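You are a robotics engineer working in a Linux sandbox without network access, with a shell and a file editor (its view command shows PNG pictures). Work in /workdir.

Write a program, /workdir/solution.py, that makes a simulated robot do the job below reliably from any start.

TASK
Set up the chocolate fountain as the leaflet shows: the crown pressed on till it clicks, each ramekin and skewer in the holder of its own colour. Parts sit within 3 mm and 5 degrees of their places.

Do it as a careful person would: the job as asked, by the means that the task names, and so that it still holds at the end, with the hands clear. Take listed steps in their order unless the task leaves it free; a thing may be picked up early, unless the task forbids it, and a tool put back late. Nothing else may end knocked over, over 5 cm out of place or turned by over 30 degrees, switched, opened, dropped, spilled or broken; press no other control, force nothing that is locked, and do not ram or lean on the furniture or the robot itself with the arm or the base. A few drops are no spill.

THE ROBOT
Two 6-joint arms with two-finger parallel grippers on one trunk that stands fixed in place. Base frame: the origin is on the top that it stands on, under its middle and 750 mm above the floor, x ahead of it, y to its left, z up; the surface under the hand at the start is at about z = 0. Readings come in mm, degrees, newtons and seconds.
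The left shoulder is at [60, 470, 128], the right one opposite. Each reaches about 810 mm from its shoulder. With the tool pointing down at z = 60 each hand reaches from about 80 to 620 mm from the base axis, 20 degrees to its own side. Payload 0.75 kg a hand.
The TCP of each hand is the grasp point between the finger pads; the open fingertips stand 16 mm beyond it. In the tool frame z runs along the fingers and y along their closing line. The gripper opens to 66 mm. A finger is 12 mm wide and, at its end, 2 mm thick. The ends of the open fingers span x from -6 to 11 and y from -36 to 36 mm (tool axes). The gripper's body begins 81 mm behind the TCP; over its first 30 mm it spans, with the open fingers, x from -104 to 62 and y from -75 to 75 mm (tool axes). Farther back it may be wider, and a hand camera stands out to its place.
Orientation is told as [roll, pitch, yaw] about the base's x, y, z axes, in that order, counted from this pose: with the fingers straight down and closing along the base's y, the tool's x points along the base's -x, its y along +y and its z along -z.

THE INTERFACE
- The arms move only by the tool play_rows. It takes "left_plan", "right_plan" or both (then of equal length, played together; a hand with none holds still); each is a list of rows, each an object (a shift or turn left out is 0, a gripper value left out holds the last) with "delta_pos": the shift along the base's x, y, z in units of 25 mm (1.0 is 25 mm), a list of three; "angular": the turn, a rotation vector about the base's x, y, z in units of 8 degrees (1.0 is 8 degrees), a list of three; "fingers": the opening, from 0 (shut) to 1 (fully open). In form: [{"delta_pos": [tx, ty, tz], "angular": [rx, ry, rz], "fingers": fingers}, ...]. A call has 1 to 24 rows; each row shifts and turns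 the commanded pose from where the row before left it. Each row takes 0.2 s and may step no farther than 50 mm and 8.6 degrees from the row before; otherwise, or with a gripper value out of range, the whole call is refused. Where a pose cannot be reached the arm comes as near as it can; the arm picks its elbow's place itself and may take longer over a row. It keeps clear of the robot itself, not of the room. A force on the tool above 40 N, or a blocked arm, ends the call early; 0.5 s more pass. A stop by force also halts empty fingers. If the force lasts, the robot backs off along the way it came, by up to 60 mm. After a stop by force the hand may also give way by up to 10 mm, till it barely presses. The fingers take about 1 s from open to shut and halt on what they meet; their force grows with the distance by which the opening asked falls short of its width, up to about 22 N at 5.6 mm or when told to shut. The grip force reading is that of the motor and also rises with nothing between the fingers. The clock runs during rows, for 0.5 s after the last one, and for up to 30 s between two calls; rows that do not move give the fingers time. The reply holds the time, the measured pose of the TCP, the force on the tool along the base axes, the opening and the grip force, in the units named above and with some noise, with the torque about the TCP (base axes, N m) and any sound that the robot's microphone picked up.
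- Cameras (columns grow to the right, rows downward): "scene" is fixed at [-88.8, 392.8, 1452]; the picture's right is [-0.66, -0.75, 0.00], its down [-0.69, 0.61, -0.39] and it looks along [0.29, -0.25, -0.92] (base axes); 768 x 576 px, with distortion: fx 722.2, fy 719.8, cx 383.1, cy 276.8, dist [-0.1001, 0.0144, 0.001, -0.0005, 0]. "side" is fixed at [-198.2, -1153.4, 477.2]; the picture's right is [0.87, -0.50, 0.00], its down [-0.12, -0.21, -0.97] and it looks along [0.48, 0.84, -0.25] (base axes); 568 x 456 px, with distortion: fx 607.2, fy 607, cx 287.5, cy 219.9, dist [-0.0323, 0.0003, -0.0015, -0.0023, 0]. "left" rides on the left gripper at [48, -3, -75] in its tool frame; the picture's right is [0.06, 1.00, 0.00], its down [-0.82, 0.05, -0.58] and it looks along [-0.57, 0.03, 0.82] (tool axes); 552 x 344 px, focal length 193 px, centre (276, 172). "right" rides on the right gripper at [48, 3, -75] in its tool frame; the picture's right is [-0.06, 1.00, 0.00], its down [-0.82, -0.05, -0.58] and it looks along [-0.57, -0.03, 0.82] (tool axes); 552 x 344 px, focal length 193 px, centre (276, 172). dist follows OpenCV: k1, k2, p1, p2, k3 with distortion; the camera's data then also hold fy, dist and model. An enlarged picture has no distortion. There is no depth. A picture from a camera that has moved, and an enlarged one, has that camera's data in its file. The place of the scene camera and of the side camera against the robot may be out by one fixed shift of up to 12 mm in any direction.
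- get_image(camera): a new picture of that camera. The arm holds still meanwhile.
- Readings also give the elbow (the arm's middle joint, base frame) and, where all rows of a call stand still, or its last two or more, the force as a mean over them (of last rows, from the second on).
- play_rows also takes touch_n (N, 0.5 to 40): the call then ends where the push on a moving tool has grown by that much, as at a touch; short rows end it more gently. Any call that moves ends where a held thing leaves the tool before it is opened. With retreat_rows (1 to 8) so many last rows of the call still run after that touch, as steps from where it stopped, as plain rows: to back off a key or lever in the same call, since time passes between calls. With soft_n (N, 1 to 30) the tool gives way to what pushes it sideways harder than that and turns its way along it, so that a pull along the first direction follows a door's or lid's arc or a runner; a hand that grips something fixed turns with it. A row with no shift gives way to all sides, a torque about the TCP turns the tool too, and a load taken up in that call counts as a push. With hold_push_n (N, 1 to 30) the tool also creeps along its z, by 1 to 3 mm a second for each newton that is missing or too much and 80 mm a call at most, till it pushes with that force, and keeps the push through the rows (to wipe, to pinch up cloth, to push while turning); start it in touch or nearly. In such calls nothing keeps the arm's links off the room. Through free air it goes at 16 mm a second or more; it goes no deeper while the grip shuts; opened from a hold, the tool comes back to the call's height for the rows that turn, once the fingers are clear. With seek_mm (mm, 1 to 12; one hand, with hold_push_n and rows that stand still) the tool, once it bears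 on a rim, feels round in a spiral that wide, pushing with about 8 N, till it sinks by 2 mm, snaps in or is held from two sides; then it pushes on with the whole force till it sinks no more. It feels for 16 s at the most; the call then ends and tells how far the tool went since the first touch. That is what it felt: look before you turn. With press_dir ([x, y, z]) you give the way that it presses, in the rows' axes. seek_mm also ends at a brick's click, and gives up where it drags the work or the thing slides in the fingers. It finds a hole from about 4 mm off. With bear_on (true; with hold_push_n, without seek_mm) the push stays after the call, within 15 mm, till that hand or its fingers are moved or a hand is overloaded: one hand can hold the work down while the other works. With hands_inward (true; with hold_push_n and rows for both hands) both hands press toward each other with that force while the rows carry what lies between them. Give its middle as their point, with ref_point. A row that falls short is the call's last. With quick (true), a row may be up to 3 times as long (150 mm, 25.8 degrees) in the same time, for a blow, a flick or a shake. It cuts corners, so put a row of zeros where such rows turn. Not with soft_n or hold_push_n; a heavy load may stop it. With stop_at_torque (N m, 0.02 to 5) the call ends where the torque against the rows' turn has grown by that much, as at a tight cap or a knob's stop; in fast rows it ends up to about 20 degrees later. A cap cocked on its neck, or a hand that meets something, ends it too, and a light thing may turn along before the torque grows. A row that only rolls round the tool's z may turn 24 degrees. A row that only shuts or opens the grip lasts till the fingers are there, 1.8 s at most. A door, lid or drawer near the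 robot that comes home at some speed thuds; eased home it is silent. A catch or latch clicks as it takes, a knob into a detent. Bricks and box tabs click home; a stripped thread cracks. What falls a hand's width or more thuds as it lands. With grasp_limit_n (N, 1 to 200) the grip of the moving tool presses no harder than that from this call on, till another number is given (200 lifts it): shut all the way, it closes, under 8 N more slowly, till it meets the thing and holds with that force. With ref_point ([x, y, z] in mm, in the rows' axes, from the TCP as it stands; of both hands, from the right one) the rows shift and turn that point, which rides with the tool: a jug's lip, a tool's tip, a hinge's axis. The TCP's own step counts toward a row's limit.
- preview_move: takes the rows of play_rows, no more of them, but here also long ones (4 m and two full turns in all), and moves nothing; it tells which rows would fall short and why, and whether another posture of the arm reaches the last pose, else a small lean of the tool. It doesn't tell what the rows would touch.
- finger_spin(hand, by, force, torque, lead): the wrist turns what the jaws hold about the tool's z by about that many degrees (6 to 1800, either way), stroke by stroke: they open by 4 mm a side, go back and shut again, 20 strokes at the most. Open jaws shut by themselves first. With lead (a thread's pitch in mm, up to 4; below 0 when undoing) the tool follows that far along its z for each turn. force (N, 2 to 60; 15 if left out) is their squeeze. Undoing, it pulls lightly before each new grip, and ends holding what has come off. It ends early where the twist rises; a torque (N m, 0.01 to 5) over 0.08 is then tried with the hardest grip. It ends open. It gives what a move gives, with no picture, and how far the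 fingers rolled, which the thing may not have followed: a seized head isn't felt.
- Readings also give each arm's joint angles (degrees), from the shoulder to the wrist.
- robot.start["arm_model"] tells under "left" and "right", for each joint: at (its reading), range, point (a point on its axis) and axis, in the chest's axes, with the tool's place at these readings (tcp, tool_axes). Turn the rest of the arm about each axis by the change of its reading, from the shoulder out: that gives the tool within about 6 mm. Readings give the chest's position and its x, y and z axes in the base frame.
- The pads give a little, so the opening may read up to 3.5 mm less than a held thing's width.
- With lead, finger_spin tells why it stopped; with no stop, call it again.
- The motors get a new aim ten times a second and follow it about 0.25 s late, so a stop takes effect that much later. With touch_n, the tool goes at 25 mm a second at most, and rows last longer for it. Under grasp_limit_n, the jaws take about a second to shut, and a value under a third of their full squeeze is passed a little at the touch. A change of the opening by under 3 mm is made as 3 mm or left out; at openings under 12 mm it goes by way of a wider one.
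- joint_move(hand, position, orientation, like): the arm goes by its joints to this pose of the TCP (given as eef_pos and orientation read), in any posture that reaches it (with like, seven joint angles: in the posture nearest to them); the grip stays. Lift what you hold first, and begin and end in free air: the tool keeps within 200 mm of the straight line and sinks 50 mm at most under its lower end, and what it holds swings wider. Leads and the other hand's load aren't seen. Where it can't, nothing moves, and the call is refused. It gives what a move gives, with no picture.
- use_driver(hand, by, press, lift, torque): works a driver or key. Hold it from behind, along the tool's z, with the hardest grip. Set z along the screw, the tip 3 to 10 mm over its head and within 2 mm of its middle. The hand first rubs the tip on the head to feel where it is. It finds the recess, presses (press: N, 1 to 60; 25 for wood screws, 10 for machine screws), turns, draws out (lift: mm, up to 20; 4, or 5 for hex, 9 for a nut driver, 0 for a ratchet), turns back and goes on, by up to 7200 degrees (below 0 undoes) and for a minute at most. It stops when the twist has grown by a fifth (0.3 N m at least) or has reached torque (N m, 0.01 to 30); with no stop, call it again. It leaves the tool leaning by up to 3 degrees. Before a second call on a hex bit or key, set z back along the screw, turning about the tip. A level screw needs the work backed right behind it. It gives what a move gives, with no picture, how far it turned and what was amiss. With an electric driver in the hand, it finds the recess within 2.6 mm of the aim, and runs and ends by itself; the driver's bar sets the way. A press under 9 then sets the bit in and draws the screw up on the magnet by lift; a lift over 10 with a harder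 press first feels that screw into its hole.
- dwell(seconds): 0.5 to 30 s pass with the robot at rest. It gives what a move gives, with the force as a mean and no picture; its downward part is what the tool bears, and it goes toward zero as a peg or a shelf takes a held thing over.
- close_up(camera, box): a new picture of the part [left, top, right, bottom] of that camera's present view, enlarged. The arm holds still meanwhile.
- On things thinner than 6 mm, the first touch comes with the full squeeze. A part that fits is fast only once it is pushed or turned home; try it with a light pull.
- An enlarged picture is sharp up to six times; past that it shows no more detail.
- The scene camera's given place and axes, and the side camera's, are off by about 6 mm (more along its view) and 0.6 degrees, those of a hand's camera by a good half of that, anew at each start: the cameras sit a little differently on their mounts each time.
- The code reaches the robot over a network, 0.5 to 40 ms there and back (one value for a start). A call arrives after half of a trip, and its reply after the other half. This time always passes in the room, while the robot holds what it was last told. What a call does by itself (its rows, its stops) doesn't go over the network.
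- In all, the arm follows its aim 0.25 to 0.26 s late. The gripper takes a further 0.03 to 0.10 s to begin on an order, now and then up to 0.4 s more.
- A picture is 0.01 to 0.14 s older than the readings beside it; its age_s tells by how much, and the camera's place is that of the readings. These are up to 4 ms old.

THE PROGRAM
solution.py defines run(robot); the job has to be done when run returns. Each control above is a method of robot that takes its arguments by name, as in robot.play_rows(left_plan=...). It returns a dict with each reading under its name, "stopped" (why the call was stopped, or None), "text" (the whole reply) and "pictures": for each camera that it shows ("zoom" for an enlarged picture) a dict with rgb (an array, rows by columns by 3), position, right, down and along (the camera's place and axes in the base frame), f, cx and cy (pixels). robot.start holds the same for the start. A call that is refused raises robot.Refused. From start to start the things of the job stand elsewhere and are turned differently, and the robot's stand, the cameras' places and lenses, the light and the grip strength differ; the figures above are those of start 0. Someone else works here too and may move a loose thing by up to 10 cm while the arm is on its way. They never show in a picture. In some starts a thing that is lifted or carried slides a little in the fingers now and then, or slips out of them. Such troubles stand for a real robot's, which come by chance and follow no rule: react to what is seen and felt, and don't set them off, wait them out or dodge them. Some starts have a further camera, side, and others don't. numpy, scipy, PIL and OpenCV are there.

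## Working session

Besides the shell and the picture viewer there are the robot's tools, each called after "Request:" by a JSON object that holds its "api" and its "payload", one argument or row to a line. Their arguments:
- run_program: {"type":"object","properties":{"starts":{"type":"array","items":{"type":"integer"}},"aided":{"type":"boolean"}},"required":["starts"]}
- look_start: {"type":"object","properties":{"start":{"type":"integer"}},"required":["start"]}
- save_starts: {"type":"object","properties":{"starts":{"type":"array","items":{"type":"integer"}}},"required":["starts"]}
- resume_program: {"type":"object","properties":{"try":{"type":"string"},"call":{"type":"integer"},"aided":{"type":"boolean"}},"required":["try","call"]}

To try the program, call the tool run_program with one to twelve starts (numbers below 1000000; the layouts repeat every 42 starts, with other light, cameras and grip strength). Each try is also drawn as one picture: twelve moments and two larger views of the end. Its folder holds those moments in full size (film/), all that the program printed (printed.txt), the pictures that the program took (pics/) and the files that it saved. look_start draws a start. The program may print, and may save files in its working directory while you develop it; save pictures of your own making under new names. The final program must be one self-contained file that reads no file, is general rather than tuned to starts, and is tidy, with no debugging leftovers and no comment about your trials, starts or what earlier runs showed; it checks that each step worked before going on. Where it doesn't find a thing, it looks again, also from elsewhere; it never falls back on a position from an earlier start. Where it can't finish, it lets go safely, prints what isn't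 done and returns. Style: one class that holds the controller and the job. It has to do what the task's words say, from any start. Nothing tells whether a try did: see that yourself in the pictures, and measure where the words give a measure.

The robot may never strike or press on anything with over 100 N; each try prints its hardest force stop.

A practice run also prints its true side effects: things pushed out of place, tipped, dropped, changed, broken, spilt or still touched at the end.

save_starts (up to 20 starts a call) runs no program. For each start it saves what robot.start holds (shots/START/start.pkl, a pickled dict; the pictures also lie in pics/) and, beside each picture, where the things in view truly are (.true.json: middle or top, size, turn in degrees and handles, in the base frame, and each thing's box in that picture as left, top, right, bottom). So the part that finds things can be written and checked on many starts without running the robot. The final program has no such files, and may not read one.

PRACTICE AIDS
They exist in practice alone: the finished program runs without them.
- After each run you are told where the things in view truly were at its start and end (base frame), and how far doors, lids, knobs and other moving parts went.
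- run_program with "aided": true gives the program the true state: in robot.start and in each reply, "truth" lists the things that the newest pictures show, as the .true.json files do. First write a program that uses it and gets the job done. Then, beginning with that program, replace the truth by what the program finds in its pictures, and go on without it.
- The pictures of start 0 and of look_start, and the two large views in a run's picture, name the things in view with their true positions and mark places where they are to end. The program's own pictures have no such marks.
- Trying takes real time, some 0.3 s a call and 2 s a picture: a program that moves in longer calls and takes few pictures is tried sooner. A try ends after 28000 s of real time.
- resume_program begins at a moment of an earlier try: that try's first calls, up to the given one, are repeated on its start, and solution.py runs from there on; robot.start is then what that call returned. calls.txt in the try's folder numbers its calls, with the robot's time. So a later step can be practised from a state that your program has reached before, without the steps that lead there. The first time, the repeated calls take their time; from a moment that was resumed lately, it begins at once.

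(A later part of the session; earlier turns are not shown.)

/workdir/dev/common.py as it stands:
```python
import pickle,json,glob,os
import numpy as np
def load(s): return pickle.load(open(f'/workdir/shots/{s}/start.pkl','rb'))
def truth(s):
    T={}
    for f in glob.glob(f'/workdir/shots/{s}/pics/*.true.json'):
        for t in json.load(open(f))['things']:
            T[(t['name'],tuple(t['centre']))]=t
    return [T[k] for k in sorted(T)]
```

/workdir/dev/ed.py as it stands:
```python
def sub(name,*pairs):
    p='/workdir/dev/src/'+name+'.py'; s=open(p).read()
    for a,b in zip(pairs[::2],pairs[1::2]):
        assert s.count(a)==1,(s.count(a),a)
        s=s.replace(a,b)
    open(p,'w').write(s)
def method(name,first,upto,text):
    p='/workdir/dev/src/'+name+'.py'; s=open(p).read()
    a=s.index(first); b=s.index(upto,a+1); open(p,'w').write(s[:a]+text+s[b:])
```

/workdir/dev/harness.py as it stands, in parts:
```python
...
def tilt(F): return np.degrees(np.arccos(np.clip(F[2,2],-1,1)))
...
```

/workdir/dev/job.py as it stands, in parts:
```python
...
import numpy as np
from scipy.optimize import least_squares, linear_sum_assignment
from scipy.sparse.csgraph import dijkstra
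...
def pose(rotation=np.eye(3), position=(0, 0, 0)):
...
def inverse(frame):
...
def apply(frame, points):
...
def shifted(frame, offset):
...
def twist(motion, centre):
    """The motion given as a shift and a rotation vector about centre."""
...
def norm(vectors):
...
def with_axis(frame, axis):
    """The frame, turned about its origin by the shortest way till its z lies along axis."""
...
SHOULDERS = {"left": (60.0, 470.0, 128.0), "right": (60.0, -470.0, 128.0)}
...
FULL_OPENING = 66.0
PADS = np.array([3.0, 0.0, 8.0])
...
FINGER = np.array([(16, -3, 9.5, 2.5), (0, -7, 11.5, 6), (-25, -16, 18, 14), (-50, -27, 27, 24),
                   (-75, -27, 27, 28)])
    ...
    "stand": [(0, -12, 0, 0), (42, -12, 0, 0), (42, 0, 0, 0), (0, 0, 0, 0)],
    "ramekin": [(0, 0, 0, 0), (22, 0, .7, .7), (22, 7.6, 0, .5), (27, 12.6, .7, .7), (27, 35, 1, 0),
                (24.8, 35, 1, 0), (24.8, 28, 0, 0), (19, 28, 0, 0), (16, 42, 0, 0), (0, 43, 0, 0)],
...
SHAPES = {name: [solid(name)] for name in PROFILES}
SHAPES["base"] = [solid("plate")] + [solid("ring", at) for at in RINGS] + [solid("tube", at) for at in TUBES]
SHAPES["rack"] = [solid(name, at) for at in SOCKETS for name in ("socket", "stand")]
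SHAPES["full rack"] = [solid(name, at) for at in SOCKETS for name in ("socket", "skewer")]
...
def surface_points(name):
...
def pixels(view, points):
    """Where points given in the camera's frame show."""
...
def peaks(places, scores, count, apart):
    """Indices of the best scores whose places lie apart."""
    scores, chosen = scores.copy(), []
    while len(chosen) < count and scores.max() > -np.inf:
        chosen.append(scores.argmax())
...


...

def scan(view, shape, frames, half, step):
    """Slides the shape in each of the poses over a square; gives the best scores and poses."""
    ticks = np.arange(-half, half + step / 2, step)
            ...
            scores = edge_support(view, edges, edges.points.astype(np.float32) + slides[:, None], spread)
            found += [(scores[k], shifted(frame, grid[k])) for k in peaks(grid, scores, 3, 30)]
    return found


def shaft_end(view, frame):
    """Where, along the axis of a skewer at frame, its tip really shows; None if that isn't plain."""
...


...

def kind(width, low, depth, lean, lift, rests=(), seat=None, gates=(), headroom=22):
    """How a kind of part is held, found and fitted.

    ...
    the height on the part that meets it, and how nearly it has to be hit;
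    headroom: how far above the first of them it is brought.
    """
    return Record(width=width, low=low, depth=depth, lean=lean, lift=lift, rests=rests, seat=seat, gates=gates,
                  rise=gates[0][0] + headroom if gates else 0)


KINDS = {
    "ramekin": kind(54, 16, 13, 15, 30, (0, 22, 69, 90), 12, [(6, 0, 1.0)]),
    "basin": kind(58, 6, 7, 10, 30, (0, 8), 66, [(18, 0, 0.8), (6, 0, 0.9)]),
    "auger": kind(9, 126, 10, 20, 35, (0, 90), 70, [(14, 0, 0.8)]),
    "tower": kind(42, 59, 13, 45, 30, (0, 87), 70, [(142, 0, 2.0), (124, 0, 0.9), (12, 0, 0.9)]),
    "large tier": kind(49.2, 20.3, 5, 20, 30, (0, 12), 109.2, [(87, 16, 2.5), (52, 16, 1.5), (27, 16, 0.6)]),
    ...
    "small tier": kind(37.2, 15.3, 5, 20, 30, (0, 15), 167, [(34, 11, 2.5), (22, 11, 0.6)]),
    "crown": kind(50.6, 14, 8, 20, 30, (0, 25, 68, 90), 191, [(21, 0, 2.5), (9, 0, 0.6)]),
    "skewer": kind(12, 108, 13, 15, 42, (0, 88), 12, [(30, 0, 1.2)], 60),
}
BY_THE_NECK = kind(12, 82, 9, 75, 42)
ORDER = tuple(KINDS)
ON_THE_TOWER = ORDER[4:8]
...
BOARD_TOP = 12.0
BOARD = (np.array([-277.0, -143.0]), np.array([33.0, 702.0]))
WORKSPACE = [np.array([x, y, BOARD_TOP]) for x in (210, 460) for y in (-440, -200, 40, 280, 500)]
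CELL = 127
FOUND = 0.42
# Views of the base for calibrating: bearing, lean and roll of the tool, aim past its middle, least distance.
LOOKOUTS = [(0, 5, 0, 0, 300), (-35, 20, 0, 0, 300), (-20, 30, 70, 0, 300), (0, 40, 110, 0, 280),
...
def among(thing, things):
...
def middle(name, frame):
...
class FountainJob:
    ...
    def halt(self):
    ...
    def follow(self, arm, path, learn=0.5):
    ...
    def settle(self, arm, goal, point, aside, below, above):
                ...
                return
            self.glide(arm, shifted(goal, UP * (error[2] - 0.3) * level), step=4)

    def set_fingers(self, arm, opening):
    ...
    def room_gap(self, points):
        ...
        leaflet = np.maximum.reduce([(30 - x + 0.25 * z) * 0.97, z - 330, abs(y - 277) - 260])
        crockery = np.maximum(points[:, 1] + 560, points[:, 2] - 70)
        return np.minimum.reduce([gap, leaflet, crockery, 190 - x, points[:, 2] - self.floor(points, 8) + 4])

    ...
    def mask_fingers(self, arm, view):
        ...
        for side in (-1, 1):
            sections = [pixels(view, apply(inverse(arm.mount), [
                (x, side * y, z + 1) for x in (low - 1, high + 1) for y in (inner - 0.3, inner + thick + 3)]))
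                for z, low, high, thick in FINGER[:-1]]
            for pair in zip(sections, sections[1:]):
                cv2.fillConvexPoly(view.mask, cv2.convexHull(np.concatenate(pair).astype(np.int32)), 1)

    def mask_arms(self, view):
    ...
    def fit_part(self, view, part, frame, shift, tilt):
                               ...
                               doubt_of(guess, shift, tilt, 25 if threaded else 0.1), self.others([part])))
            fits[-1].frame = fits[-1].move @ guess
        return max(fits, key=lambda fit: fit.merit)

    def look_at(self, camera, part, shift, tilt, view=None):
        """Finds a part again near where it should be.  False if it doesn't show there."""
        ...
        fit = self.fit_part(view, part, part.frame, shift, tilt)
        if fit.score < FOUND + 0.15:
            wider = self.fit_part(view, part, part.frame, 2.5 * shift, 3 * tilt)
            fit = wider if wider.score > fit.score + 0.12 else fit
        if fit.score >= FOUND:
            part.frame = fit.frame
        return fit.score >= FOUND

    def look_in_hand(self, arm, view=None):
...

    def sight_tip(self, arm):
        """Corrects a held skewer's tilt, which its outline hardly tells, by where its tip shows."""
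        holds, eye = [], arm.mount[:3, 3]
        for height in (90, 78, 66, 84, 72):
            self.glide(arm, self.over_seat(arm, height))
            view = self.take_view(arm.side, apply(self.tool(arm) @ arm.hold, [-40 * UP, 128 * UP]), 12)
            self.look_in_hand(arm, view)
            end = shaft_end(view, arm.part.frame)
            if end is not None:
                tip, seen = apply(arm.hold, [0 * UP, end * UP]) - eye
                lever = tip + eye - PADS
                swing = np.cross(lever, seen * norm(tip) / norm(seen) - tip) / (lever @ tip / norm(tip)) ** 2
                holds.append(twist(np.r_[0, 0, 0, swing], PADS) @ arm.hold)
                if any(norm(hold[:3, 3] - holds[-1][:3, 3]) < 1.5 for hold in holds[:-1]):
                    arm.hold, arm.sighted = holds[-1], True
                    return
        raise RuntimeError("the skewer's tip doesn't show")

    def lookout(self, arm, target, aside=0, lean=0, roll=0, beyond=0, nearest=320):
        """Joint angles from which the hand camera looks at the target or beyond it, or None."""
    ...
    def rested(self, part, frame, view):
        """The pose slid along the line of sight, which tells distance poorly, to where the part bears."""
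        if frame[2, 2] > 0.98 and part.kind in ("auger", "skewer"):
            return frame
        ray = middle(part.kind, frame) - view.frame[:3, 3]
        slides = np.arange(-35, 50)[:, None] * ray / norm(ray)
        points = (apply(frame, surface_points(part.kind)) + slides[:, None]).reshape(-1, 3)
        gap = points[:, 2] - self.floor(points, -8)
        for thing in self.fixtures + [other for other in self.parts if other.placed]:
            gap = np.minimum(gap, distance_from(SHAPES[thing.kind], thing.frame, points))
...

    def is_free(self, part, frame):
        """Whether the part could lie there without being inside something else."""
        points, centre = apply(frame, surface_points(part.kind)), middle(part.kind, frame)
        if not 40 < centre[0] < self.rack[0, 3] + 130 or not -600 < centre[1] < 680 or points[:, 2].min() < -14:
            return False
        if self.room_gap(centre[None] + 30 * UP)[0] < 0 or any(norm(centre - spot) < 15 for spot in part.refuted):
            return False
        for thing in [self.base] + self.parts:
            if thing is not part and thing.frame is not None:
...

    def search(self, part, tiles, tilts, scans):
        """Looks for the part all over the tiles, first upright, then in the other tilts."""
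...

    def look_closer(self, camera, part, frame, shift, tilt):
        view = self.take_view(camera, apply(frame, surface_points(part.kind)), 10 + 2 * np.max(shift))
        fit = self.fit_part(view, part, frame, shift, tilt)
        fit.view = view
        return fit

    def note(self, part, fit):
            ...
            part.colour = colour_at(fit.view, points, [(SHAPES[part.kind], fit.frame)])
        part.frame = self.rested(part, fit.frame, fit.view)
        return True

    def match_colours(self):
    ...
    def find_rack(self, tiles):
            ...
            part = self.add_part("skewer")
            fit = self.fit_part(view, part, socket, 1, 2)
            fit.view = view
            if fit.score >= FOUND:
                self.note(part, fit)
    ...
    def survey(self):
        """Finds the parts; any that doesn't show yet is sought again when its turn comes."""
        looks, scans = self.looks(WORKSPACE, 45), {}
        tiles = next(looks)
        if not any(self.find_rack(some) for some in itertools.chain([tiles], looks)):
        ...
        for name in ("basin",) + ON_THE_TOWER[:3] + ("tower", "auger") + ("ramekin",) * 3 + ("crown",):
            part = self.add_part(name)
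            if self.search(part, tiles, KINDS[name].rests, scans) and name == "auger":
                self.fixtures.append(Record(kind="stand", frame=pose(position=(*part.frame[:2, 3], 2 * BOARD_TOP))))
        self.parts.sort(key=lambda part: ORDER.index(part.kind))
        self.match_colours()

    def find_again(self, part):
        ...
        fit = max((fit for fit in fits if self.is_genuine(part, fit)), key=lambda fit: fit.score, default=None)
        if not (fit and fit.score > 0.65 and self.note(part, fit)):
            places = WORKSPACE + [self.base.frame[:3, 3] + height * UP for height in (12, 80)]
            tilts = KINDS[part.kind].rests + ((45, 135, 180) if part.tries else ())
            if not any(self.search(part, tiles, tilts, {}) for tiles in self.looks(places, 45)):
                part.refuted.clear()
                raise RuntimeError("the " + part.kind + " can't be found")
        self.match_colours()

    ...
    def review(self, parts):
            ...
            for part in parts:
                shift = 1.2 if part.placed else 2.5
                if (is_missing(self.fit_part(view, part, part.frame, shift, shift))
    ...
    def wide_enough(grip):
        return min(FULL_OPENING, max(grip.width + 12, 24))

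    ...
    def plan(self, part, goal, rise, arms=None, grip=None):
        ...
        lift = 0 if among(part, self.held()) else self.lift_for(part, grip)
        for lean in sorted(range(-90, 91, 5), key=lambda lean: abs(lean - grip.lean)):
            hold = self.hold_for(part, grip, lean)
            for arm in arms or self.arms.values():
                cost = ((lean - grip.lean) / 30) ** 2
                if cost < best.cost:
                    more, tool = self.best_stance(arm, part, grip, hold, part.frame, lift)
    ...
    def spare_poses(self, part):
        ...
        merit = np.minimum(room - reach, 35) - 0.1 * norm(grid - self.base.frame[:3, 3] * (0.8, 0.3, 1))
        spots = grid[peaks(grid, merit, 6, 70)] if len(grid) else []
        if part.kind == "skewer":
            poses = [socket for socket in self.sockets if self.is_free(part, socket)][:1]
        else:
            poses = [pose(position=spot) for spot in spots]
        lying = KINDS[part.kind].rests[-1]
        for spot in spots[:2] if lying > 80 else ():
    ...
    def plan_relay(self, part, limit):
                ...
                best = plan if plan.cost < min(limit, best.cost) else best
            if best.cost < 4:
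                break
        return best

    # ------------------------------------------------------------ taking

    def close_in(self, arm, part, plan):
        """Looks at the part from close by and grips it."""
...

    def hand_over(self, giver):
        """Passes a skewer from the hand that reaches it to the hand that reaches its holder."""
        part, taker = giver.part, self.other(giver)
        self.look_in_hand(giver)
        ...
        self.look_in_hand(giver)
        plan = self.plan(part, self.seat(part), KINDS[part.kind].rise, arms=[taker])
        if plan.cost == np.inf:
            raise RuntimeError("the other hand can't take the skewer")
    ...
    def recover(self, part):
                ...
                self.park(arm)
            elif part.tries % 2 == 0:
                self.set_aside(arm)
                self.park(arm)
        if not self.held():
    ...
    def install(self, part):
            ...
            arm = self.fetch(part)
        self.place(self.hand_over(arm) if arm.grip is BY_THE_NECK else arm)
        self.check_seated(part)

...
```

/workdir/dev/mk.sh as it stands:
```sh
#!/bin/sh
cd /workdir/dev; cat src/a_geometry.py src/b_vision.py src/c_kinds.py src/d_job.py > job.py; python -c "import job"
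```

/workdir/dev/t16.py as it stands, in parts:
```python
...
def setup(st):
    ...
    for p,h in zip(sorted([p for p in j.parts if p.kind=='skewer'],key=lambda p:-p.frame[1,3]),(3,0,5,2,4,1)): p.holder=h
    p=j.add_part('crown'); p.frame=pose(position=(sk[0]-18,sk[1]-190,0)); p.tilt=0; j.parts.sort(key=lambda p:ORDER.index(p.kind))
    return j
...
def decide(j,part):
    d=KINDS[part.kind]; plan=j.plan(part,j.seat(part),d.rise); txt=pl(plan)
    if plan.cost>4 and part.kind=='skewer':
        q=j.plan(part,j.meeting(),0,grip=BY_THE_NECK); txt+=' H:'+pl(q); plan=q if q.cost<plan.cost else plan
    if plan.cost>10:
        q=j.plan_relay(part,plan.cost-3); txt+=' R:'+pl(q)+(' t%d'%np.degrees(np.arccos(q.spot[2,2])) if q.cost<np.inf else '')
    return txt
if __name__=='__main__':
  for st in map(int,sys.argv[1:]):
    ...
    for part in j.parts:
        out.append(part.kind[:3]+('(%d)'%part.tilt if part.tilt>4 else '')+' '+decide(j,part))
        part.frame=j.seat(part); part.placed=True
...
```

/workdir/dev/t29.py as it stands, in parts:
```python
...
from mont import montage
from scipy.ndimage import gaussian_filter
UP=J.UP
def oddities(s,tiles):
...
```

View /workdir/shots/12/pics/000_scene.png

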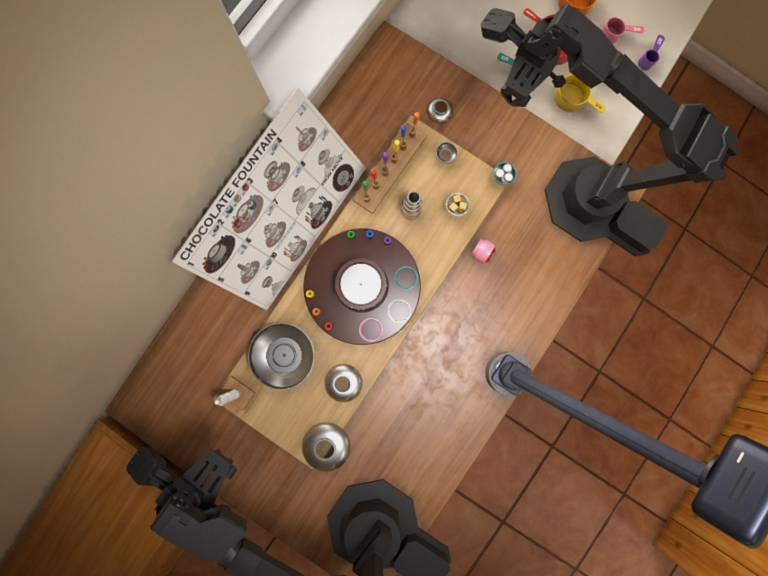

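```bash
cd /workdir/dev; python - <<'E'
import glob,re,collections
D=collections.defaultdict(list)
for f in glob.glob('/workdir/runs/01[57]*/log.txt'):
    L=open(f,errors='ignore').read().splitlines(); want=False
    for i,l in enumerate(L):
        if '  plan' in l: want=True
        m=re.search(r'fit look_at (left|right) (.*?) (\d\.\d\d) n(\d+)',l)
        if m and want:
            D[m[2]].append(m[3]); want=False
for k,v in D.items(): print(k,' '.join(sorted(v)))
E
cat > e1.py <<'E'
from ed import *
sub('a_geometry','(22, 7.6, 0, .5), (27, 12.6, .7, .7)','(22, 7.6, 0, .5), (27, 12.6, 0, .7)')
sub('b_vision','''def scan(view, shape, frames, half, step):
    """Slides the shape in each of the poses over a square; gives the best scores and poses."""''','''def scan(view, shape, frames, half, step, count=3):
    """Slides the shape in each of the poses over a square; gives the best scores and poses for each."""''',
'peaks(grid, scores, 3, 30)','peaks(grid, scores, count, 30)',
'''def shaft_end(''','''def rare_spots(tiles):
    """Places whose colours are rare in all the tiles, the most striking first, with the view of each.

    A tile is a view, a grid of points 2 mm apart, and the pixels to leave out."""
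    counts, samples, found = np.zeros((48, 48, 48)), [], []
    for view, grid, covered in tiles:
        where = pixels(view, apply(inverse(view.frame), grid)).astype(np.float32)
        free = cv2.remap(cv2.dilate(covered, np.ones((11, 11))), where, None, cv2.INTER_NEAREST, borderValue=1) == 0
        logs = np.log(cv2.remap(cv2.GaussianBlur(view.rgb, (0, 0), 1.5), where, None, cv2.INTER_LINEAR) + 12.0)
        cells = np.clip(logs @ [[20, 0, 1.3], [-20, 14, 1.3], [0, -14, 1.3]] + (24, 24, 0), 0, 47).astype(int)
        np.add.at(counts, tuple(cells[free].T), 1)
        samples.append((free, tuple(np.moveaxis(cells, -1, 0))))
    shares = gaussian_filter(counts, 0.8) / max(counts.sum(), 1)
    for (view, grid, _), (free, cells) in zip(tiles, samples):
        rarity = cv2.GaussianBlur(free / (1 + (shares[cells] / 0.001) ** 2), (0, 0), 6)
        summits = (rarity == cv2.dilate(rarity, np.ones((15, 15)))) & (rarity > 0.1)
        found += [(rarity[i, j], grid[i, j], view) for i, j in np.argwhere(summits[12:-12, 12:-12]) + 12]
    if not found:
        return []
    return [found[k] for k in peaks(np.array([spot[1] for spot in found]), np.array([spot[0] for spot in found]), 12, 25)]


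def shaft_end(''')
sub('a_geometry','from scipy.optimize','from scipy.ndimage import gaussian_filter\nfrom scipy.optimize')
E
python e1.py; ./mk.sh
```

```text
ramekin 0.10 0.11 0.13 0.49 0.66 0.72 0.79 0.83 0.84 0.84 0.86 0.86 0.87 0.87 0.87 0.87 0.88 0.88 0.88 0.88 0.88 0.88 0.89 0.89 0.89 0.89 0.90 0.90 0.90 0.90 0.92 0.92 0.93 0.94
basin 0.67 0.68 0.68 0.68 0.68 0.70 0.74 0.77
auger 0.67 0.68 0.70 0.70 0.70 0.73 0.73 0.74 0.80
tower 0.57 0.59 0.64 0.64 0.65 0.66 0.68 0.71
large tier 0.66 0.67 0.73 0.77 0.77 0.77 0.78 0.80
medium tier 0.71 0.72 0.76 0.77 0.79 0.81 0.81 0.81
small tier 0.14 0.78 0.83 0.83 0.84 0.87 0.88 0.88
crown 0.10 0.10 0.11 0.16 0.26 0.33 0.59 0.76 0.80 0.80 0.81 0.82 0.82 0.84
skewer 0.19 0.23 0.26 0.34 0.39 0.41 0.49 0.59 0.63 0.67 0.69 0.69 0.70 0.73 0.73 0.73 0.73 0.74 0.74 0.74 0.74 0.74 0.75 0.75 0.76 0.76 0.76 0.76 0.76 0.77 0.77 0.77 0.78 0.78 0.78 0.78 0.79 0.79 0.79 0.79 0.79 0.79 0.80 0.80 0.80 0.80 0.80 0.80 0.80 0.80 0.80 0.80 0.81 0.82 0.82 0.82 0.82 0.82 0.83 0.83 0.83 0.83 0.83 0.84 0.84 0.85 0.85 0.85 0.85 0.86 0.90 0.94
```

```bash
cd /workdir/dev; cat > e2.py <<'E'
from ed import *
method('b_vision','def rare_spots(','def shaft_end(','''def rare_spots(tiles):
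    """Places whose colours are rare in all the tiles, the most striking first: rarity, place and view.

    A tile is a view, a square grid of points 2 mm apart, and which of these count."""
    counts, samples, found = np.zeros((48, 48, 48)), [], []
    for view, grid, counted in tiles:
        where = pixels(view, apply(inverse(view.frame), grid)).astype(np.float32)
        covered = cv2.remap(view.mask, where, None, cv2.INTER_NEAREST, borderValue=1) | ~counted
        free = cv2.dilate(covered, np.ones((5, 5))) == 0
        logs = np.log(cv2.remap(cv2.GaussianBlur(view.rgb, (0, 0), 1.5), where, None, cv2.INTER_LINEAR) + 12.0)
        cells = np.clip(logs @ [[20, 0, 1.3], [-20, 14, 1.3], [0, -14, 1.3]] + (24, 24, 0), 0, 47).astype(int)
        np.add.at(counts, tuple(cells[free].T), 1)
        samples.append((free, tuple(np.moveaxis(cells, -1, 0))))
    shares = gaussian_filter(counts, 0.8) / max(counts.sum(), 1)
    for (view, grid, _), (free, cells) in zip(tiles, samples):
        rarity = cv2.GaussianBlur(free / (1 + (shares[cells] / 0.0008) ** 2), (0, 0), 6)
        summits = (rarity == cv2.dilate(rarity, np.ones((15, 15)))) & (rarity > 0.1)
        found += [(rarity[i, j], grid[i, j], view) for i, j in np.argwhere(summits[12:-12, 12:-12]) + 12]
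    places, rarities = (np.array([spot[k] for spot in found]) for k in (1, 0))
    return [found[k] for k in peaks(places, rarities, 8, 30)]


def cover(view, points):
    """Masks the convex hull of points given in the camera's frame."""
    corners = np.clip(pixels(view, points), -5000, 5000).astype(np.int32)
    cv2.fillConvexPoly(view.mask, cv2.convexHull(corners), 1)


''')
sub('b_vision','while len(chosen) < count and scores.max() > -np.inf:','while len(chosen) < count and scores.max(initial=-np.inf) > -np.inf:')
sub('c_kinds',
'def kind(width, low, depth, lean, lift, rests=(), seat=None, gates=(), headroom=22):','def kind(width, low, depth, lean, lift, rests=(), seat=None, gates=(), headroom=22, leeway=180):',
'''    headroom: how far above the first of them it is brought.
''','''    headroom: how far above the first of them it is brought; leeway: how far the lean may be off its best.
''',
'''    return Record(width=width, low=low, depth=depth, lean=lean, lift=lift, rests=rests, seat=seat, gates=gates,
                  rise=gates[0][0] + headroom if gates else 0)''','''    return Record(width=width, low=low, depth=depth, lean=lean, lift=lift, rests=rests, seat=seat, gates=gates,
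                  rise=gates[0][0] + headroom if gates else 0, leeway=leeway)''',
'(0, 22, 69, 90)','(0, 22, 45, 69, 90)','(0, 25, 68, 90)','(0, 25, 46, 68, 90)',
'''kind(12, 108, 13, 15, 42, (0, 88), 12, [(30, 0, 1.2)], 60),
}
BY_THE_NECK = kind(12, 82, 9, 75, 42)
''','''kind(12, 108, 13, 15, 44, (0, 72, 104, 88), 12, [(30, 0, 1.2)], 60, 10),
}
# Grips by which a skewer is passed from hand to hand.
BY_THE_NECK, BY_THE_END = kind(12, 82, 9, 75, 44), kind(12, 110, 9, 60, 44)
''',
'''BOARD = (np.array([-277.0, -143.0]), np.array([33.0, 702.0]))
''','''# Corners of the board and the table, from the middle of the skewers' rack.
BOARD = (np.array([-277.0, -143.0]), np.array([33.0, 702.0]))
TABLE = (np.array([-520.0, -320.0]), np.array([130.0, 870.0]))
''',
'FOUND = 0.42\n','''# Shares of a shape's edges that a fit must find: where it is expected, where it is sought, to end a search.
FOUND, LIKELY, CERTAIN = 0.42, 0.5, 0.7
''')
sub('d_job',
'''            self.glide(arm, shifted(goal, UP * (error[2] - 0.3) * level), step=4)
''','''            self.follow(arm, self.line(arm, shifted(goal, UP * (error[2] - 0.3) * level), 4))
            if self.reading["stopped"]:
                raise self.halt()
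''',
'crockery = np.maximum(points[:, 1] + 560, points[:, 2] - 70)','crockery = np.maximum(y - TABLE[0][1] + 20, points[:, 2] - 70)',
'''            sections = [pixels(view, apply(inverse(arm.mount), [
                (x, side * y, z + 1) for x in (low - 1, high + 1) for y in (inner - 0.3, inner + thick + 3)]))
                for z, low, high, thick in FINGER[:-1]]
            for pair in zip(sections, sections[1:]):
                cv2.fillConvexPoly(view.mask, cv2.convexHull(np.concatenate(pair).astype(np.int32)), 1)
''','''            sections = [[(x, side * y, z + 1) for x in (low - 1, high + 1) for y in (inner - 0.3, inner + thick + 3)]
                        for z, low, high, thick in FINGER[:-1]]
            for first, second in zip(sections, sections[1:]):
                cover(view, apply(inverse(arm.mount), first + second))
''',
'def look_at(self, camera, part, shift, tilt, view=None):','def look_at(self, camera, part, shift, tilt, view=None, least=FOUND):',
'''        if fit.score < FOUND + 0.15:
            wider''','''        if fit.score < least + 0.15:
            wider''',
'''        if fit.score >= FOUND:
            part.frame = fit.frame
        return fit.score >= FOUND
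''','''        if fit.score >= least:
            part.frame = fit.frame
        return fit.score >= least
''',
'''            fits[-1].frame = fits[-1].move @ guess
''','''            fits[-1].frame, fits[-1].view, fits[-1].kind = fits[-1].move @ guess, view, part.kind
''',
'''        fit = self.fit_part(view, part, frame, shift, tilt)
        fit.view = view
        return fit
''','''        return self.fit_part(view, part, frame, shift, tilt)
''',
'''            fit = self.fit_part(view, part, socket, 1, 2)
            fit.view = view
''','''            fit = self.fit_part(view, part, socket, 1, 2)
''',
'''        if frame[2, 2] > 0.98 and part.kind in ("auger", "skewer"):
            return frame
        ray = middle(part.kind, frame) - view.frame[:3, 3]
''','''        ray = middle(part.kind, frame) - view.frame[:3, 3]
        if frame[2, 2] > 0.98 and part.kind in ("auger", "skewer"):
            drop = 2 * BOARD_TOP - frame[2, 3]
            return shifted(frame, ray / ray[2] * drop) if abs(drop) < 25 else frame
''',
'''        if not 40 < centre[0] < self.rack[0, 3] + 130 or not -600 < centre[1] < 680 or points[:, 2].min() < -14:
            return False
        if self.room_gap(centre[None] + 30 * UP)[0] < 0 or any(norm(centre - spot) < 15 for spot in part.refuted):
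            return False
''','''        if (not self.on_table(centre[None])[0] or points[:, 2].min() < -14
                or any(norm(centre - spot) < 15 for spot in part.refuted)):
            return False
''',
'''    def is_free(self, part, frame):''','''    def on_table(self, points):
        """Whether the points are over the table, and not over the robot's feet or behind the leaflet."""
        local = apply(inverse(self.rack), points)[:, :2]
        feet = np.min([norm(points[:, :2] - shoulder[:2]) for shoulder in SHOULDERS.values()], 0)
        return (((local > TABLE[0]) & (local < TABLE[1])).all(1) & (feet > 118)
                & (self.room_gap(points * (1, 1, 0) + 30 * UP) > 0))

    def is_free(self, part, frame):''',
'''        looks, scans = self.looks(WORKSPACE, 45), {}
''','''        looks = self.looks(WORKSPACE, 45)
''',
'''            part = self.add_part(name)
            if self.search(part, tiles, KINDS[name].rests, scans) and name == "auger":
                self.fixtures.append(Record(kind="stand", frame=pose(position=(*part.frame[:2, 3], 2 * BOARD_TOP))))
''','''            self.add_part(name)
        self.search([part for part in self.parts if part.frame is None], tiles)
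        self.fixtures += [Record(kind="stand", frame=pose(position=part.frame[:3, 3]))
                          for part in self.parts if part.kind == "auger" and part.frame is not None]
''',
'''        if not (fit and fit.score > 0.65 and self.note(part, fit)):
            places = WORKSPACE + [self.base.frame[:3, 3] + height * UP for height in (12, 80)]
            tilts = KINDS[part.kind].rests + ((45, 135, 180) if part.tries else ())
            if not any(self.search(part, tiles, tilts, {}) for tiles in self.looks(places, 45)):
                part.refuted.clear()
                raise RuntimeError("the " + part.kind + " can't be found")
''','''        if fit and fit.score > 0.62:
            self.note(part, fit)
        elif not any(self.search([part], tiles) for tiles in self.looks(WORKSPACE, 45)):
            part.refuted.clear()
            raise RuntimeError("the " + part.kind + " can't be found")
''',
'''        part.frame = self.rested(part, fit.frame, fit.view)
        return True
''','''        part.frame = self.rested(part, fit.frame, fit.view)
''',
'shift = 1.2 if part.placed else 2.5','shift = 1.2 if part.placed and part.kind != "skewer" else 2.5',
'return min(FULL_OPENING, max(grip.width + 12, 24))','return min(FULL_OPENING, max(grip.width + 12, 26))',
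'''        for lean in sorted(range(-90, 91, 5), key=lambda lean: abs(lean - grip.lean)):
            hold = self.hold_for(part, grip, lean)
            for arm in arms or self.arms.values():
                cost = ((lean - grip.lean) / 30) ** 2
''','''        leans = [lean for lean in range(-90, 91, 5) if abs(lean - grip.lean) <= grip.leeway]
        for lean in sorted(leans, key=lambda lean: abs(lean - grip.lean)):
            hold = self.hold_for(part, grip, lean)
            for arm in arms or self.arms.values():
                cost = ((lean - grip.lean) / min(30, grip.leeway)) ** 2
''',
'''        spots = grid[peaks(grid, merit, 6, 70)] if len(grid) else []
        if part.kind == "skewer":
            poses = [socket for socket in self.sockets if self.is_free(part, socket)][:1]
        else:
            poses = [pose(position=spot) for spot in spots]
''','''        spots = grid[peaks(grid, merit, 6, 70)]
        poses = [pose(position=spot) for spot in spots if part.kind != "skewer"]
''',
'''            elif part.tries % 2 == 0:
                self.set_aside(arm)
''','''            elif part.tries % 2 == 0 and arm.grip is KINDS["skewer"]:
                arm.grip = BY_THE_END
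            elif part.tries % 2 == 0:
                self.set_aside(arm)
''',
'''        self.place(self.hand_over(arm) if arm.grip is BY_THE_NECK else arm)
''','''        while arm.grip is not KINDS[part.kind]:
            arm = self.hand_over(arm)
        self.place(arm)
''')
method('d_job','    def sight_tip(','    def lookout(','''    def sight_tip(self, arm):
        """Corrects a held skewer's tilt, which its outline hardly tells, by where its tip shows."""
        eye = arm.mount[:3, 3]
        for height in (90, 82, 96, 86, 78, 92, 100):
            self.glide(arm, self.over_seat(arm, height))
            view = self.take_view(arm.side, apply(self.tool(arm) @ arm.hold, [-40 * UP, 128 * UP]), 12)
            self.look_in_hand(arm, view)
            end = shaft_end(view, arm.part.frame)
            if end is not None:
                tip, seen = apply(arm.hold, [0 * UP, end * UP]) - eye
                lever = tip + eye - PADS
                swing = np.cross(lever, seen * norm(tip) / norm(seen) - tip) / (lever @ tip / norm(tip)) ** 2
                arm.hold = twist(np.r_[0, 0, 0, swing], PADS) @ arm.hold
                if arm.sighted and abs(end) < 4:
                    return
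                arm.sighted = True
        raise RuntimeError("the skewer's tip doesn't show")

''')
method('d_job','    def search(','    def look_closer(','''    def fit_upright(self, part, tiles):
        """The best fits of the part standing upright anywhere on the tiles."""
        hits = [hit + (view,) for place, view in tiles
                for hit in scan(view, SHAPES[part.kind], [pose(position=place)], CELL, 5)]
        hits = sorted((hit for hit in hits if self.is_free(part, hit[1])), key=lambda hit: -hit[0])
        fits = sorted((self.fit_part(view, part, frame, (4, 4, 6), 6) for _, frame, view in hits[:5]),
                      key=lambda fit: -fit.score)
        return [self.look_closer(fit.view.camera, part, fit.frame, (2, 2, 5), 5) for fit in fits[:1]]

    def fit_lying(self, part, view, spot):
        """The best fits of the part lying near a spot in any tilt."""
        shape, place = SHAPES[part.kind], spot * (1, 1, 0) + self.floor(spot) * UP
        tilts = KINDS[part.kind].rests + ((35, 135, 180) if part.tries > 1 else ())
        hits = [hit for tilt in tilts for hit in scan(
            view, shape, self.resting_poses(part.kind, tilt, place), 5 + 0.7 * shape[0].radius, 3, 1)]
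        hits.sort(key=lambda hit: -hit[0])
        fits = [self.fit_part(view, part, frame, (3, 3, 5), 7) for _, frame in hits[:30]]
        return sorted(fits, key=lambda fit: -fit.score)[:3]

    def oddities(self, tiles):
        """Spots on the table that stand out from the wood and that no known thing accounts for."""
        ticks = np.arange(-CELL - 30, CELL + 31, 2.0)
        square, known = np.stack(np.broadcast_arrays(ticks[:, None], ticks, 15), -1), []
        for thing in self.fixtures + self.parts:
            for item in SHAPES[thing.kind] if thing.frame is not None else ():
                points = apply(thing.frame, surface_points(item.name) + item.at)
                known.append(points[points[:, 2] > 2 * BOARD_TOP + 4] if among(thing, self.fixtures) else points)
        grids = []
        for place, view in tiles:
            view = Record(**{**vars(view), "mask": view.mask.copy()})
            for points in filter(len, known):
                local = apply(inverse(view.frame), points)
                if local[:, 2].min() > 20:
                    cover(view, local)
            grids.append((view, place + square, self.on_table((place + square).reshape(-1, 3)).reshape(len(ticks), -1)))
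        return rare_spots(grids)

    def search(self, parts, tiles):
        """Seeks parts on the tiles: upright anywhere, then in any tilt at the oddities.  True if all show."""
        def missing():
            return {part.kind: part for part in parts if part.frame is None}

        def accept(fits, least):
            for fit in sorted(fits, key=lambda fit: -fit.score):
                part = missing().get(fit.kind)
                if part and fit.score >= least and self.is_genuine(part, fit):
                    self.note(part, fit)
            return fits

        doubtful = []
        for name in [part.kind for part in parts if part.kind != "skewer"]:
            doubtful += accept(self.fit_upright(missing()[name], tiles), CERTAIN)
        for rarity, spot, view in self.oddities(tiles):
            if missing():
                view = self.take_view(view.camera, spot, 110)
                fits = [fit for part in missing().values() for fit in self.fit_lying(part, view, spot)]
                doubtful += accept(fits, CERTAIN - 0.1 * rarity)
        accept(doubtful, LIKELY + 0.05)
        return not missing()

''')
method('d_job','    def close_in(','    def hand_over(','''    def plan_passing(self, part):
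        """A plan that brings a skewer to its holder by way of the other hand."""
        was, best = part.frame, Record(cost=np.inf)
        for placer in self.arms.values():
            part.frame = self.meeting()
            onward = self.plan(part, self.seat(part), KINDS[part.kind].rise, [placer]).cost
            part.frame = was
            for arm, grip, bother in ((self.other(placer), BY_THE_NECK, 3), (placer, BY_THE_END, 8)):
                if onward + bother < best.cost:
                    plan = self.plan(part, self.meeting(), 0, [arm], grip)
                    plan.cost = max(plan.cost, onward) + bother
                    best = plan if plan.cost < best.cost else best
        return best

    # ------------------------------------------------------------ taking

    def aim_at(self, arm, part, plan, tool):
        """Looks at the part from just off the tool's pose and gives the pose that grips it as it is seen."""
        planned = middle(part.kind, part.frame)
        self.approach(arm, tool, self.way_out(tool, part.frame, part.kind))
        if not self.look_at(arm.side, part, 3, 3, least=LIKELY):
            part.refuted.append(planned)
            self.lose(part)
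            raise RuntimeError("the " + part.kind + " is not where it was")
        if not self.held():
            near = [other for other in self.parts if other is not part and not other.placed
                    and other.frame is not None and norm(middle(other.kind, other.frame) - planned) < 230]
            self.review(near)
            if any(other.frame is None for other in near):
                raise RuntimeError("something has been moved")
            if part.kind == "skewer" and part.frame[2, 2] > 0.99:
                # The fingers are to stand it upright in its socket, where it would wedge if it leant.
                across = np.cross(UP, np.cross(tool[:3, 1], UP))
                part.frame = with_axis(part.frame, part.frame[:3, 2] - across * (across @ part.frame[:3, 2]))
        cost, tool = self.best_stance(arm, part, plan.grip, plan.hold, part.frame, plan.lift, near=tool)
        if cost == np.inf:
            raise RuntimeError("no room for the fingers at the " + part.kind)
        return tool

    def close_in(self, arm, part, plan):
        """Goes to the part and grips it."""
        tool = self.stance = plan.tool
        arm.opening = self.wide_enough(plan.grip)
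        for _ in range(3):
            tool = self.aim_at(arm, part, plan, tool)
            out = self.way_out(tool, part.frame, part.kind)
            if norm(shifted(tool, out)[:3, 3] - self.tool(arm)[:3, 3]) < 12:
                break
        self.glide(arm, shifted(tool, 0.6 * out))
        self.glide(arm, shifted(tool, 0.1 * out), step=8)
        self.settle(arm, tool, PADS, 1.2, 0.8, 1.3)
        if norm(apply(self.tool(arm), PADS) - apply(tool, PADS)) > 5:
            raise RuntimeError("the fingers don't get round the " + part.kind)
        width = self.set_fingers(arm, 0)
        if not plan.grip.width - 6 < width < plan.grip.width + 4:
            raise RuntimeError("the grip on the " + part.kind + " failed")
        arm.part, arm.grip, arm.hold, arm.opening = part, plan.grip, inverse(self.tool(arm)) @ part.frame, width
        arm.sighted = False

    def lift(self, arm, height):
        """Raises the part; a skewer is let go again if it drags its rack up with it."""
        part, start = arm.part, self.tool(arm)
        if part.kind == "skewer":
            self.glide(arm, shifted(start, 18 * UP), step=6)
            if self.tool(arm)[2, 3] < start[2, 3] + 14 - part.tries / 2:
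                self.glide(arm, shifted(start, -2 * UP), step=6)
                self.release(arm)
                raise RuntimeError("the skewer sticks")
        self.glide(arm, shifted(start, height * UP), step=8)

    def fetch(self, part):
        """Picks the part up in the way that gets it to its place, directly or by a detour; gives the arm."""
        plan = self.plan(part, self.seat(part), KINDS[part.kind].rise)
        if plan.cost > (4 if part.kind == "skewer" else 10):
            detour = self.plan_passing(part) if part.kind == "skewer" else self.plan_relay(part, plan.cost - 3)
            plan = detour if detour.cost < plan.cost else plan
        if plan.cost == np.inf:
            self.lose(part)
            raise RuntimeError("no grip suits the " + part.kind)
        self.park(self.other(plan.arm))
        self.close_in(plan.arm, part, plan)
        part.spot = getattr(plan, "spot", None)
        self.lift(plan.arm, plan.lift)
        return plan.arm

    def meeting(self):
        """Where a skewer is passed from hand to hand: between the mast and the fountain."""
        return pose(position=(max(self.base.frame[0, 3] - 150, 160), 0, 150))

''')
sub('d_job','''            if best.cost < 4:
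                break
        return best

    # ------------------------------------------------------------ taking

    def plan_passing''','''            if best.cost < 4:
                break
        return best

    def plan_passing''',
'''        """Passes a skewer from the hand that reaches it to the hand that reaches its holder."""
''','''        """Passes a skewer to the other hand, which takes whichever end of the handle is free."""
''',
'''        plan = self.plan(part, self.seat(part), KINDS[part.kind].rise, arms=[taker])
''','''        if giver.grip is BY_THE_NECK:
            plan = self.plan(part, self.seat(part), KINDS[part.kind].rise, [taker])
        else:
            plan = self.plan(part, part.frame, 0, [taker], BY_THE_NECK)
''')
E
python e2.py; ./mk.sh; cat > t29.py <<'E'
from t27 import *
import json,sys
UP=J.UP
def ident(s,T,s0=None):
    def take_view(camera,points,margin):
        p=np.reshape(points,(-1,3)).mean(0); return min(T,key=lambda t:abs(t[0]-p)[:2].max())[1]
    s.take_view=take_view
if __name__=='__main__':
  for run,start in [(17,13),(17,27),(17,9),(17,5),(17,3),(15,8),(15,40),(15,0)][int(sys.argv[1]):int(sys.argv[2])]:
    s,T=tiles(run,start); print('==',start); ident(s,T)
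    truth=json.load(open('/workdir/shots/%d/pics/000_scene.true.json'%start))['things']
    s.fixtures=s.fixtures[:2]
    todo=[p for k in ("basin",)+J.ON_THE_TOWER[:3]+("tower","auger","ramekin","crown") for p in s.parts if p.kind==k]
    for p in todo: p.frame=None
    old=s.oddities
    def odd(t): r=old(t); print('  missing',[p.kind for p in todo if p.frame is None],[(round(float(o[0]),2),*o[1][:2].astype(int).tolist()) for o in r]); return r
    s.oddities=odd; on=s.note; sc={}
    def note(p,f): sc[id(p)]=f.score; on(p,f)
    s.note=note
    t=time.time(); ok=s.search(todo,T); print(ok,'%.1fs'%(time.time()-t))
    out=[]
    for p in todo:
        if p.frame is None: out.append(p.kind+' NONE'); continue
        m=J.middle(p.kind,p.frame); near=[t for t in truth if p.kind in t['name']]
        t=min(near,key=lambda t:J.norm(t['centre']-m)) if near else None
        out.append('%s %.2f t%.0f '%(p.kind[:3],sc[id(p)],np.degrees(np.arccos(p.frame[2,2])))+(str(m.round()) if t is None else '/%d %s'%(t['tilt'],(m-t['centre']).round())))
    print('  '+', '.join(out))
E
export OPENBLAS_NUM_THREADS=1; python t29.py 0 4 > o1.txt 2>&1 & python t29.py 4 8 > o2.txt 2>&1; wait; cat o1.txt o2.txt
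```

```text
== 13
  missing ['ramekin', 'crown'] [(0.84, 155, -127), (0.67, 375, -375), (0.62, 235, 49), (0.59, 267, 21), (0.42, 261, 121), (0.13, 429, 149), (0.13, 427, -17), (0.12, 393, 175)]
True 9.0s
  bas 0.79 t0 /0 [ 4. -3.  1.], lar 0.79 t10 /10 [ 4. -2.  1.], med 0.93 t0 /0 [ 4. -2. -0.], sma 0.87 t0 /0 [ 0. -2.  1.], tow 0.78 t0 /0 [ 1. -2. -0.], aug 0.85 t1 /0 [ 4. -3. -0.], ram 0.77 t90 /90 [ 0. -1. -0.], ram 0.93 t1 /0 [ 0. -1. -0.], ram 0.96 t1 /0 [ 1. -2. -0.], cro 0.73 t25 [ 371. -364.   20.]
== 27
  missing ['ramekin', 'crown'] [(0.67, 199, -357), (0.5, 379, -413), (0.46, 293, 73), (0.43, 279, 39), (0.41, 335, -63), (0.2, 511, 411), (0.18, 171, -573), (0.17, 245, -573)]
True 6.7s
  bas 0.81 t0 /0 [ 7. -5. -0.], lar 0.89 t0 /0 [ 8. -4. -1.], med 0.90 t0 /0 [ 6. -4.  0.], sma 0.83 t1 /0 [-9.  8. 23.], tow 0.75 t0 /0 [ 2. -5.  0.], aug 0.82 t0 /0 [ 7. -6. -0.], ram 0.78 t89 /90 [-0. -2. -0.], ram 0.91 t1 /0 [ 1. -4. -0.], ram 0.96 t0 /0 [ 2. -3. -0.], cro 0.63 t79 [ 222. -337.   35.]
== 9
  missing ['ramekin'] [(0.72, 117, -181), (0.51, 179, 59), (0.49, 207, 19), (0.45, 217, 117), (0.12, 369, 163), (0.1, 335, 183)]
True 7.3s
  bas 0.78 t0 /0 [-2.  0. -0.], lar 0.83 t0 /0 [-2. -0. -0.], med 0.89 t0 /0 [-2. -1.  0.], sma 0.91 t0 /0 [2. 2. 0.], tow 0.82 t0 /0 [ 1.  0. -0.], aug 0.84 t0 /0 [-3.  0. -0.], ram 0.81 t70 /69 [ 0. -0.  1.], ram 0.94 t0 /0 [ 2. -0.  0.], ram 0.94 t0 /0 [ 1. -0. -0.], cro 0.84 t19 [ 304. -367.   19.]
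== 5
  missing ['ramekin', 'ramekin', 'crown'] [(0.89, 161, -257), (0.87, 301, -389), (0.54, 239, 63), (0.52, 389, -367), (0.52, 267, 23), (0.26, 83, 31), (0.14, 429, 159), (0.12, 397, 179)]
True 11.1s
  bas 0.81 t0 /0 [9. 1. 0.], lar 0.78 t10 /10 [ 9. -0.  2.], med 0.90 t0 /0 [9. 1. 0.], sma 0.77 t1 /0 [9. 1. 0.], tow 0.74 t0 /0 [9. 1. 0.], aug 0.84 t0 /0 [ 8.  0. -0.], ram 0.76 t90 /90 [ 9.  0. -0.], ram 0.82 t89 /90 [8. 2. 1.], ram 0.93 t22 /22 [8. 1. 0.], cro 0.66 t30 [ 388. -358.   20.]
== 3
  missing [] [(0.43, 285, -9), (0.4, 307, 25), (0.39, 347, -103), (0.2, 443, -135), (0.17, 481, -109), (0.15, 407, -141), (0.13, 477, 57), (0.13, 439, 83)]
True 5.5s
  bas 0.76 t0 /0 [-1.  1.  0.], lar 0.74 t10 /10 [-4. -1.  1.], med 0.91 t0 /0 [-0. -1.  0.], sma 0.78 t0 /0 [ 7.  1. -0.], tow 0.73 t0 /0 [ 6.  0. -0.], aug 0.83 t0 /0 [-3.  1. -0.], ram 0.91 t0 /0 [ 6. -2.  0.], ram 0.91 t0 /0 [ 8. -1. -0.], ram 0.94 t0 /0 [ 6. -1. -1.], cro 0.75 t1 [ 478. -496.   14.]
== 8
  missing ['crown'] [(0.52, 261, 19), (0.47, 267, 121), (0.45, 265, 75), (0.45, 289, -11), (0.36, 363, -365), (0.29, 419, 73), (0.17, 483, 461), (0.14, 449, 143)]
True 8.8s
  bas 0.79 t0 /0 [ 0.  1. -0.], lar 0.78 t0 /0 [-0. -0. -0.], med 0.89 t0 /0 [ 0. -0.  0.], sma 0.86 t0 /0 [2. 1. 0.], tow 0.77 t1 /0 [2. 1. 1.], aug 0.83 t0 /0 [-1.  0. -0.], ram 0.92 t1 /0 [ 2. -0. -1.], ram 0.95 t1 /0 [ 2.  0. -0.], ram 0.96 t6 /0 [ 1. -1.  1.], cro 0.76 t67 [ 362. -368.   22.]
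== 40
  missing [] [(0.47, 263, 151), (0.37, 409, 165), (0.37, 199, 57), (0.27, 213, 17), (0.23, 337, 197), (0.22, 195, 97), (0.2, 267, 5), (0.15, 427, 71)]
True 5.3s
  bas 0.77 t0 /0 [ 2. -2.  0.], lar 0.70 t13 /12 [ 3. -2.  1.], med 0.90 t0 /0 [ 2. -1.  1.], sma 0.81 t1 /0 [ 0. -1.  0.], tow 0.79 t0 /0 [ 1. -1. -0.], aug 0.87 t1 /0 [ 2. -3. -0.], ram 0.93 t1 /0 [ 1. -1. -0.], ram 0.93 t1 /0 [ 1. -1.  0.], ram 0.95 t1 /0 [ 1. -1. -0.], cro 0.85 t1 [ 311. -401.   14.]
== 0
  missing ['ramekin'] [(0.53, 219, -289), (0.47, 277, 95), (0.45, 293, 135), (0.41, 313, 21), (0.4, 337, -9), (0.21, 469, -13), (0.19, 437, -33), (0.17, 397, -43)]
True 6.1s
  bas 0.74 t0 /0 [-2. -0.  0.], lar 0.82 t0 /0 [-1.  1. -0.], med 0.90 t0 /0 [-2.  1.  0.], sma 0.76 t0 /0 [-6.  0.  0.], tow 0.73 t0 /0 [-5. -0.  0.], aug 0.77 t0 /0 [-1. -1. -0.], ram 0.93 t22 /22 [-7.  2.  0.], ram 0.78 t1 /0 [-6.  1. -0.], ram 0.95 t0 /0 [-5.  1. -0.], cro 0.71 t1 [ 517. -378.   14.]
```

```bash
cd /workdir/dev; cat > e3.py <<'E'
from ed import *
sub('a_geometry','''    "ramekin": [(0, 0''','''    "plinth": [(0, -12, 0, 0), (28, -12, 0, 0), (28, 0, 0, 0), (0, 0, 0, 0)],
    "ramekin": [(0, 0''','for name in ("socket", "stand")]','for name in ("socket", "plinth")]')
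sub('d_job','for thing in self.fixtures + [other for other in self.parts if other.placed]:','for thing in [self.base] + [other for other in self.parts if other.placed]:',
'''        return rare_spots(grids)
''','''        spots = [(rarity * (0.5 if norm(spot - self.base.frame[:3, 3]) < 140 else 1), spot, view)
                 for rarity, spot, view in rare_spots(grids)]
        return sorted(spots, key=lambda spot: -spot[0])[:7]
''',
'''            for fit in sorted(fits, key=lambda fit: -fit.score):
                part = missing().get(fit.kind)
                if part and fit.score >= least and self.is_genuine(part, fit):
                    self.note(part, fit)
            return fits
''','''            """Notes the best of these rival fits if it is good enough; else gives them all back."""
            for fit in sorted(fits, key=lambda fit: -fit.score):
                part = missing().get(fit.kind)
                if part and fit.score >= least and self.is_genuine(part, fit):
                    self.note(part, fit)
                    return []
            return fits
''',
'''        accept(doubtful, LIKELY + 0.05)
''','''        for _ in parts:
            accept(doubtful, LIKELY + 0.05)
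''')
sub('b_vision','peaks(places, rarities, 8, 30)','peaks(places, rarities, 14, 30)')
E
python e3.py; ./mk.sh; export OPENBLAS_NUM_THREADS=1
python - <<'E'
s=open('/workdir/dev/t16.py').read()
s=s.replace("p.frame=pose(position=(sk[0]-18,sk[1]-190,0));","p.frame=pose(position=(sk[0]-18,sk[1]-190,0)) if all(norm(q.centre[:2]-(sk[0]-18,sk[1]-190))>65 for q in j.parts[:-1]) else pose(position=(sk[0]-95,sk[1]-110,12));")
a=s.index("    if plan.cost>4 and"); b=s.index("    return txt")
s=s[:a]+'''    if plan.cost>4 and part.kind=='skewer':
        q=j.plan_passing(part); txt+=' H:'+pl(q)+('E' if getattr(q,'grip',0) is BY_THE_END else ''); plan=q if q.cost<plan.cost else plan
    elif plan.cost>10:
        q=j.plan_relay(part,plan.cost-3); txt+=' R:'+pl(q)+(' t%d'%np.degrees(np.arccos(q.spot[2,2])) if q.cost<np.inf else ''); plan=q if q.cost<plan.cost else plan
    if plan.cost<(7 if part.kind=='skewer' else 4.5): return None
'''+s[b:]
s=s.replace("out.append(part.kind[:3]+('(%d)'%part.tilt if part.tilt>4 else '')+' '+decide(j,part))","d=decide(j,part)\n        if d: out.append(part.kind[:3]+str(part.holder)+('(%d)'%part.tilt if part.tilt>4 else '')+' '+d)")
open('/workdir/dev/t16.py','w').write(s)
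E
(python t29.py 1 2; python t16.py $(seq 0 20)) > o1.txt 2>&1 & python t16.py $(seq 21 41) > o2.txt 2>&1; wait; cat o1.txt o2.txt
```

```text
== 27
  missing ['ramekin', 'crown'] [(0.67, 199, -357), (0.5, 379, -413), (0.23, 293, 73), (0.21, 279, 39), (0.2, 335, -63), (0.2, 511, 411), (0.18, 171, -573)]
True 8.6s
  bas 0.81 t0 /0 [ 7. -5. -0.], lar 0.89 t0 /0 [ 8. -4. -1.], med 0.90 t0 /0 [ 6. -4.  0.], sma 0.83 t1 /0 [-0. -4.  1.], tow 0.75 t0 /0 [ 2. -5.  0.], aug 0.82 t0 /0 [ 7. -6. -0.], ram 0.78 t89 /90 [-0. -2. -0.], ram 0.91 t1 /0 [ 1. -4. -0.], ram 0.96 t0 /0 [ 2. -3. -0.], cro 0.67 t65 [ 384. -425.   22.]
0 [397.  71.] ske3 NONE H:NONE 4s
1 [347.  71.]  5s
2 [347.  71.]  5s
3 [397. -29.]  4s
4 [347.  21.]  4s
5 [347.  71.]  5s
6 [397.  21.]  4s
7 [397.  21.]  4s
8 [347.  71.]  4s
9 [297.  71.]  4s
10 [347.  71.]  4s
11 [347. -29.]  4s
12 [397.  21.]  4s
13 [347.  71.]  4s
14 [397.  21.]  4s
15 [347.  71.]  4s
16 [347.  71.]  4s
17 [297.  71.]  4s
18 [347.  71.]  4s
19 [397.  71.] ske3 NONE H:NONE 4s
20 [347.  71.]  4s
21 [382.  35.]  4s
22 [347.  71.]  5s
23 [397.  21.]  5s
24 [341.  63.]  4s
25 [347.  71.]  5s
26 [367.  40.]  4s
27 [385.  20.]  5s
28 [347.  71.]  4s
29 [347.  71.]  5s
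30 [347.  71.]  4s
31 [397.  71.] ske3 NONE H:NONE 4s
32 [347.  71.]  4s
33 [347.  71.]  4s
34 [297.  71.]  4s
35 [397.  21.]  4s
36 [347.  71.]  4s
37 [393.  77.] ske3 NONE H:NONE 4s
38 [347.  71.]  4s
39 [347.  71.]  5s
40 [314.  85.]  5s
41 [397.  21.]  4s
```

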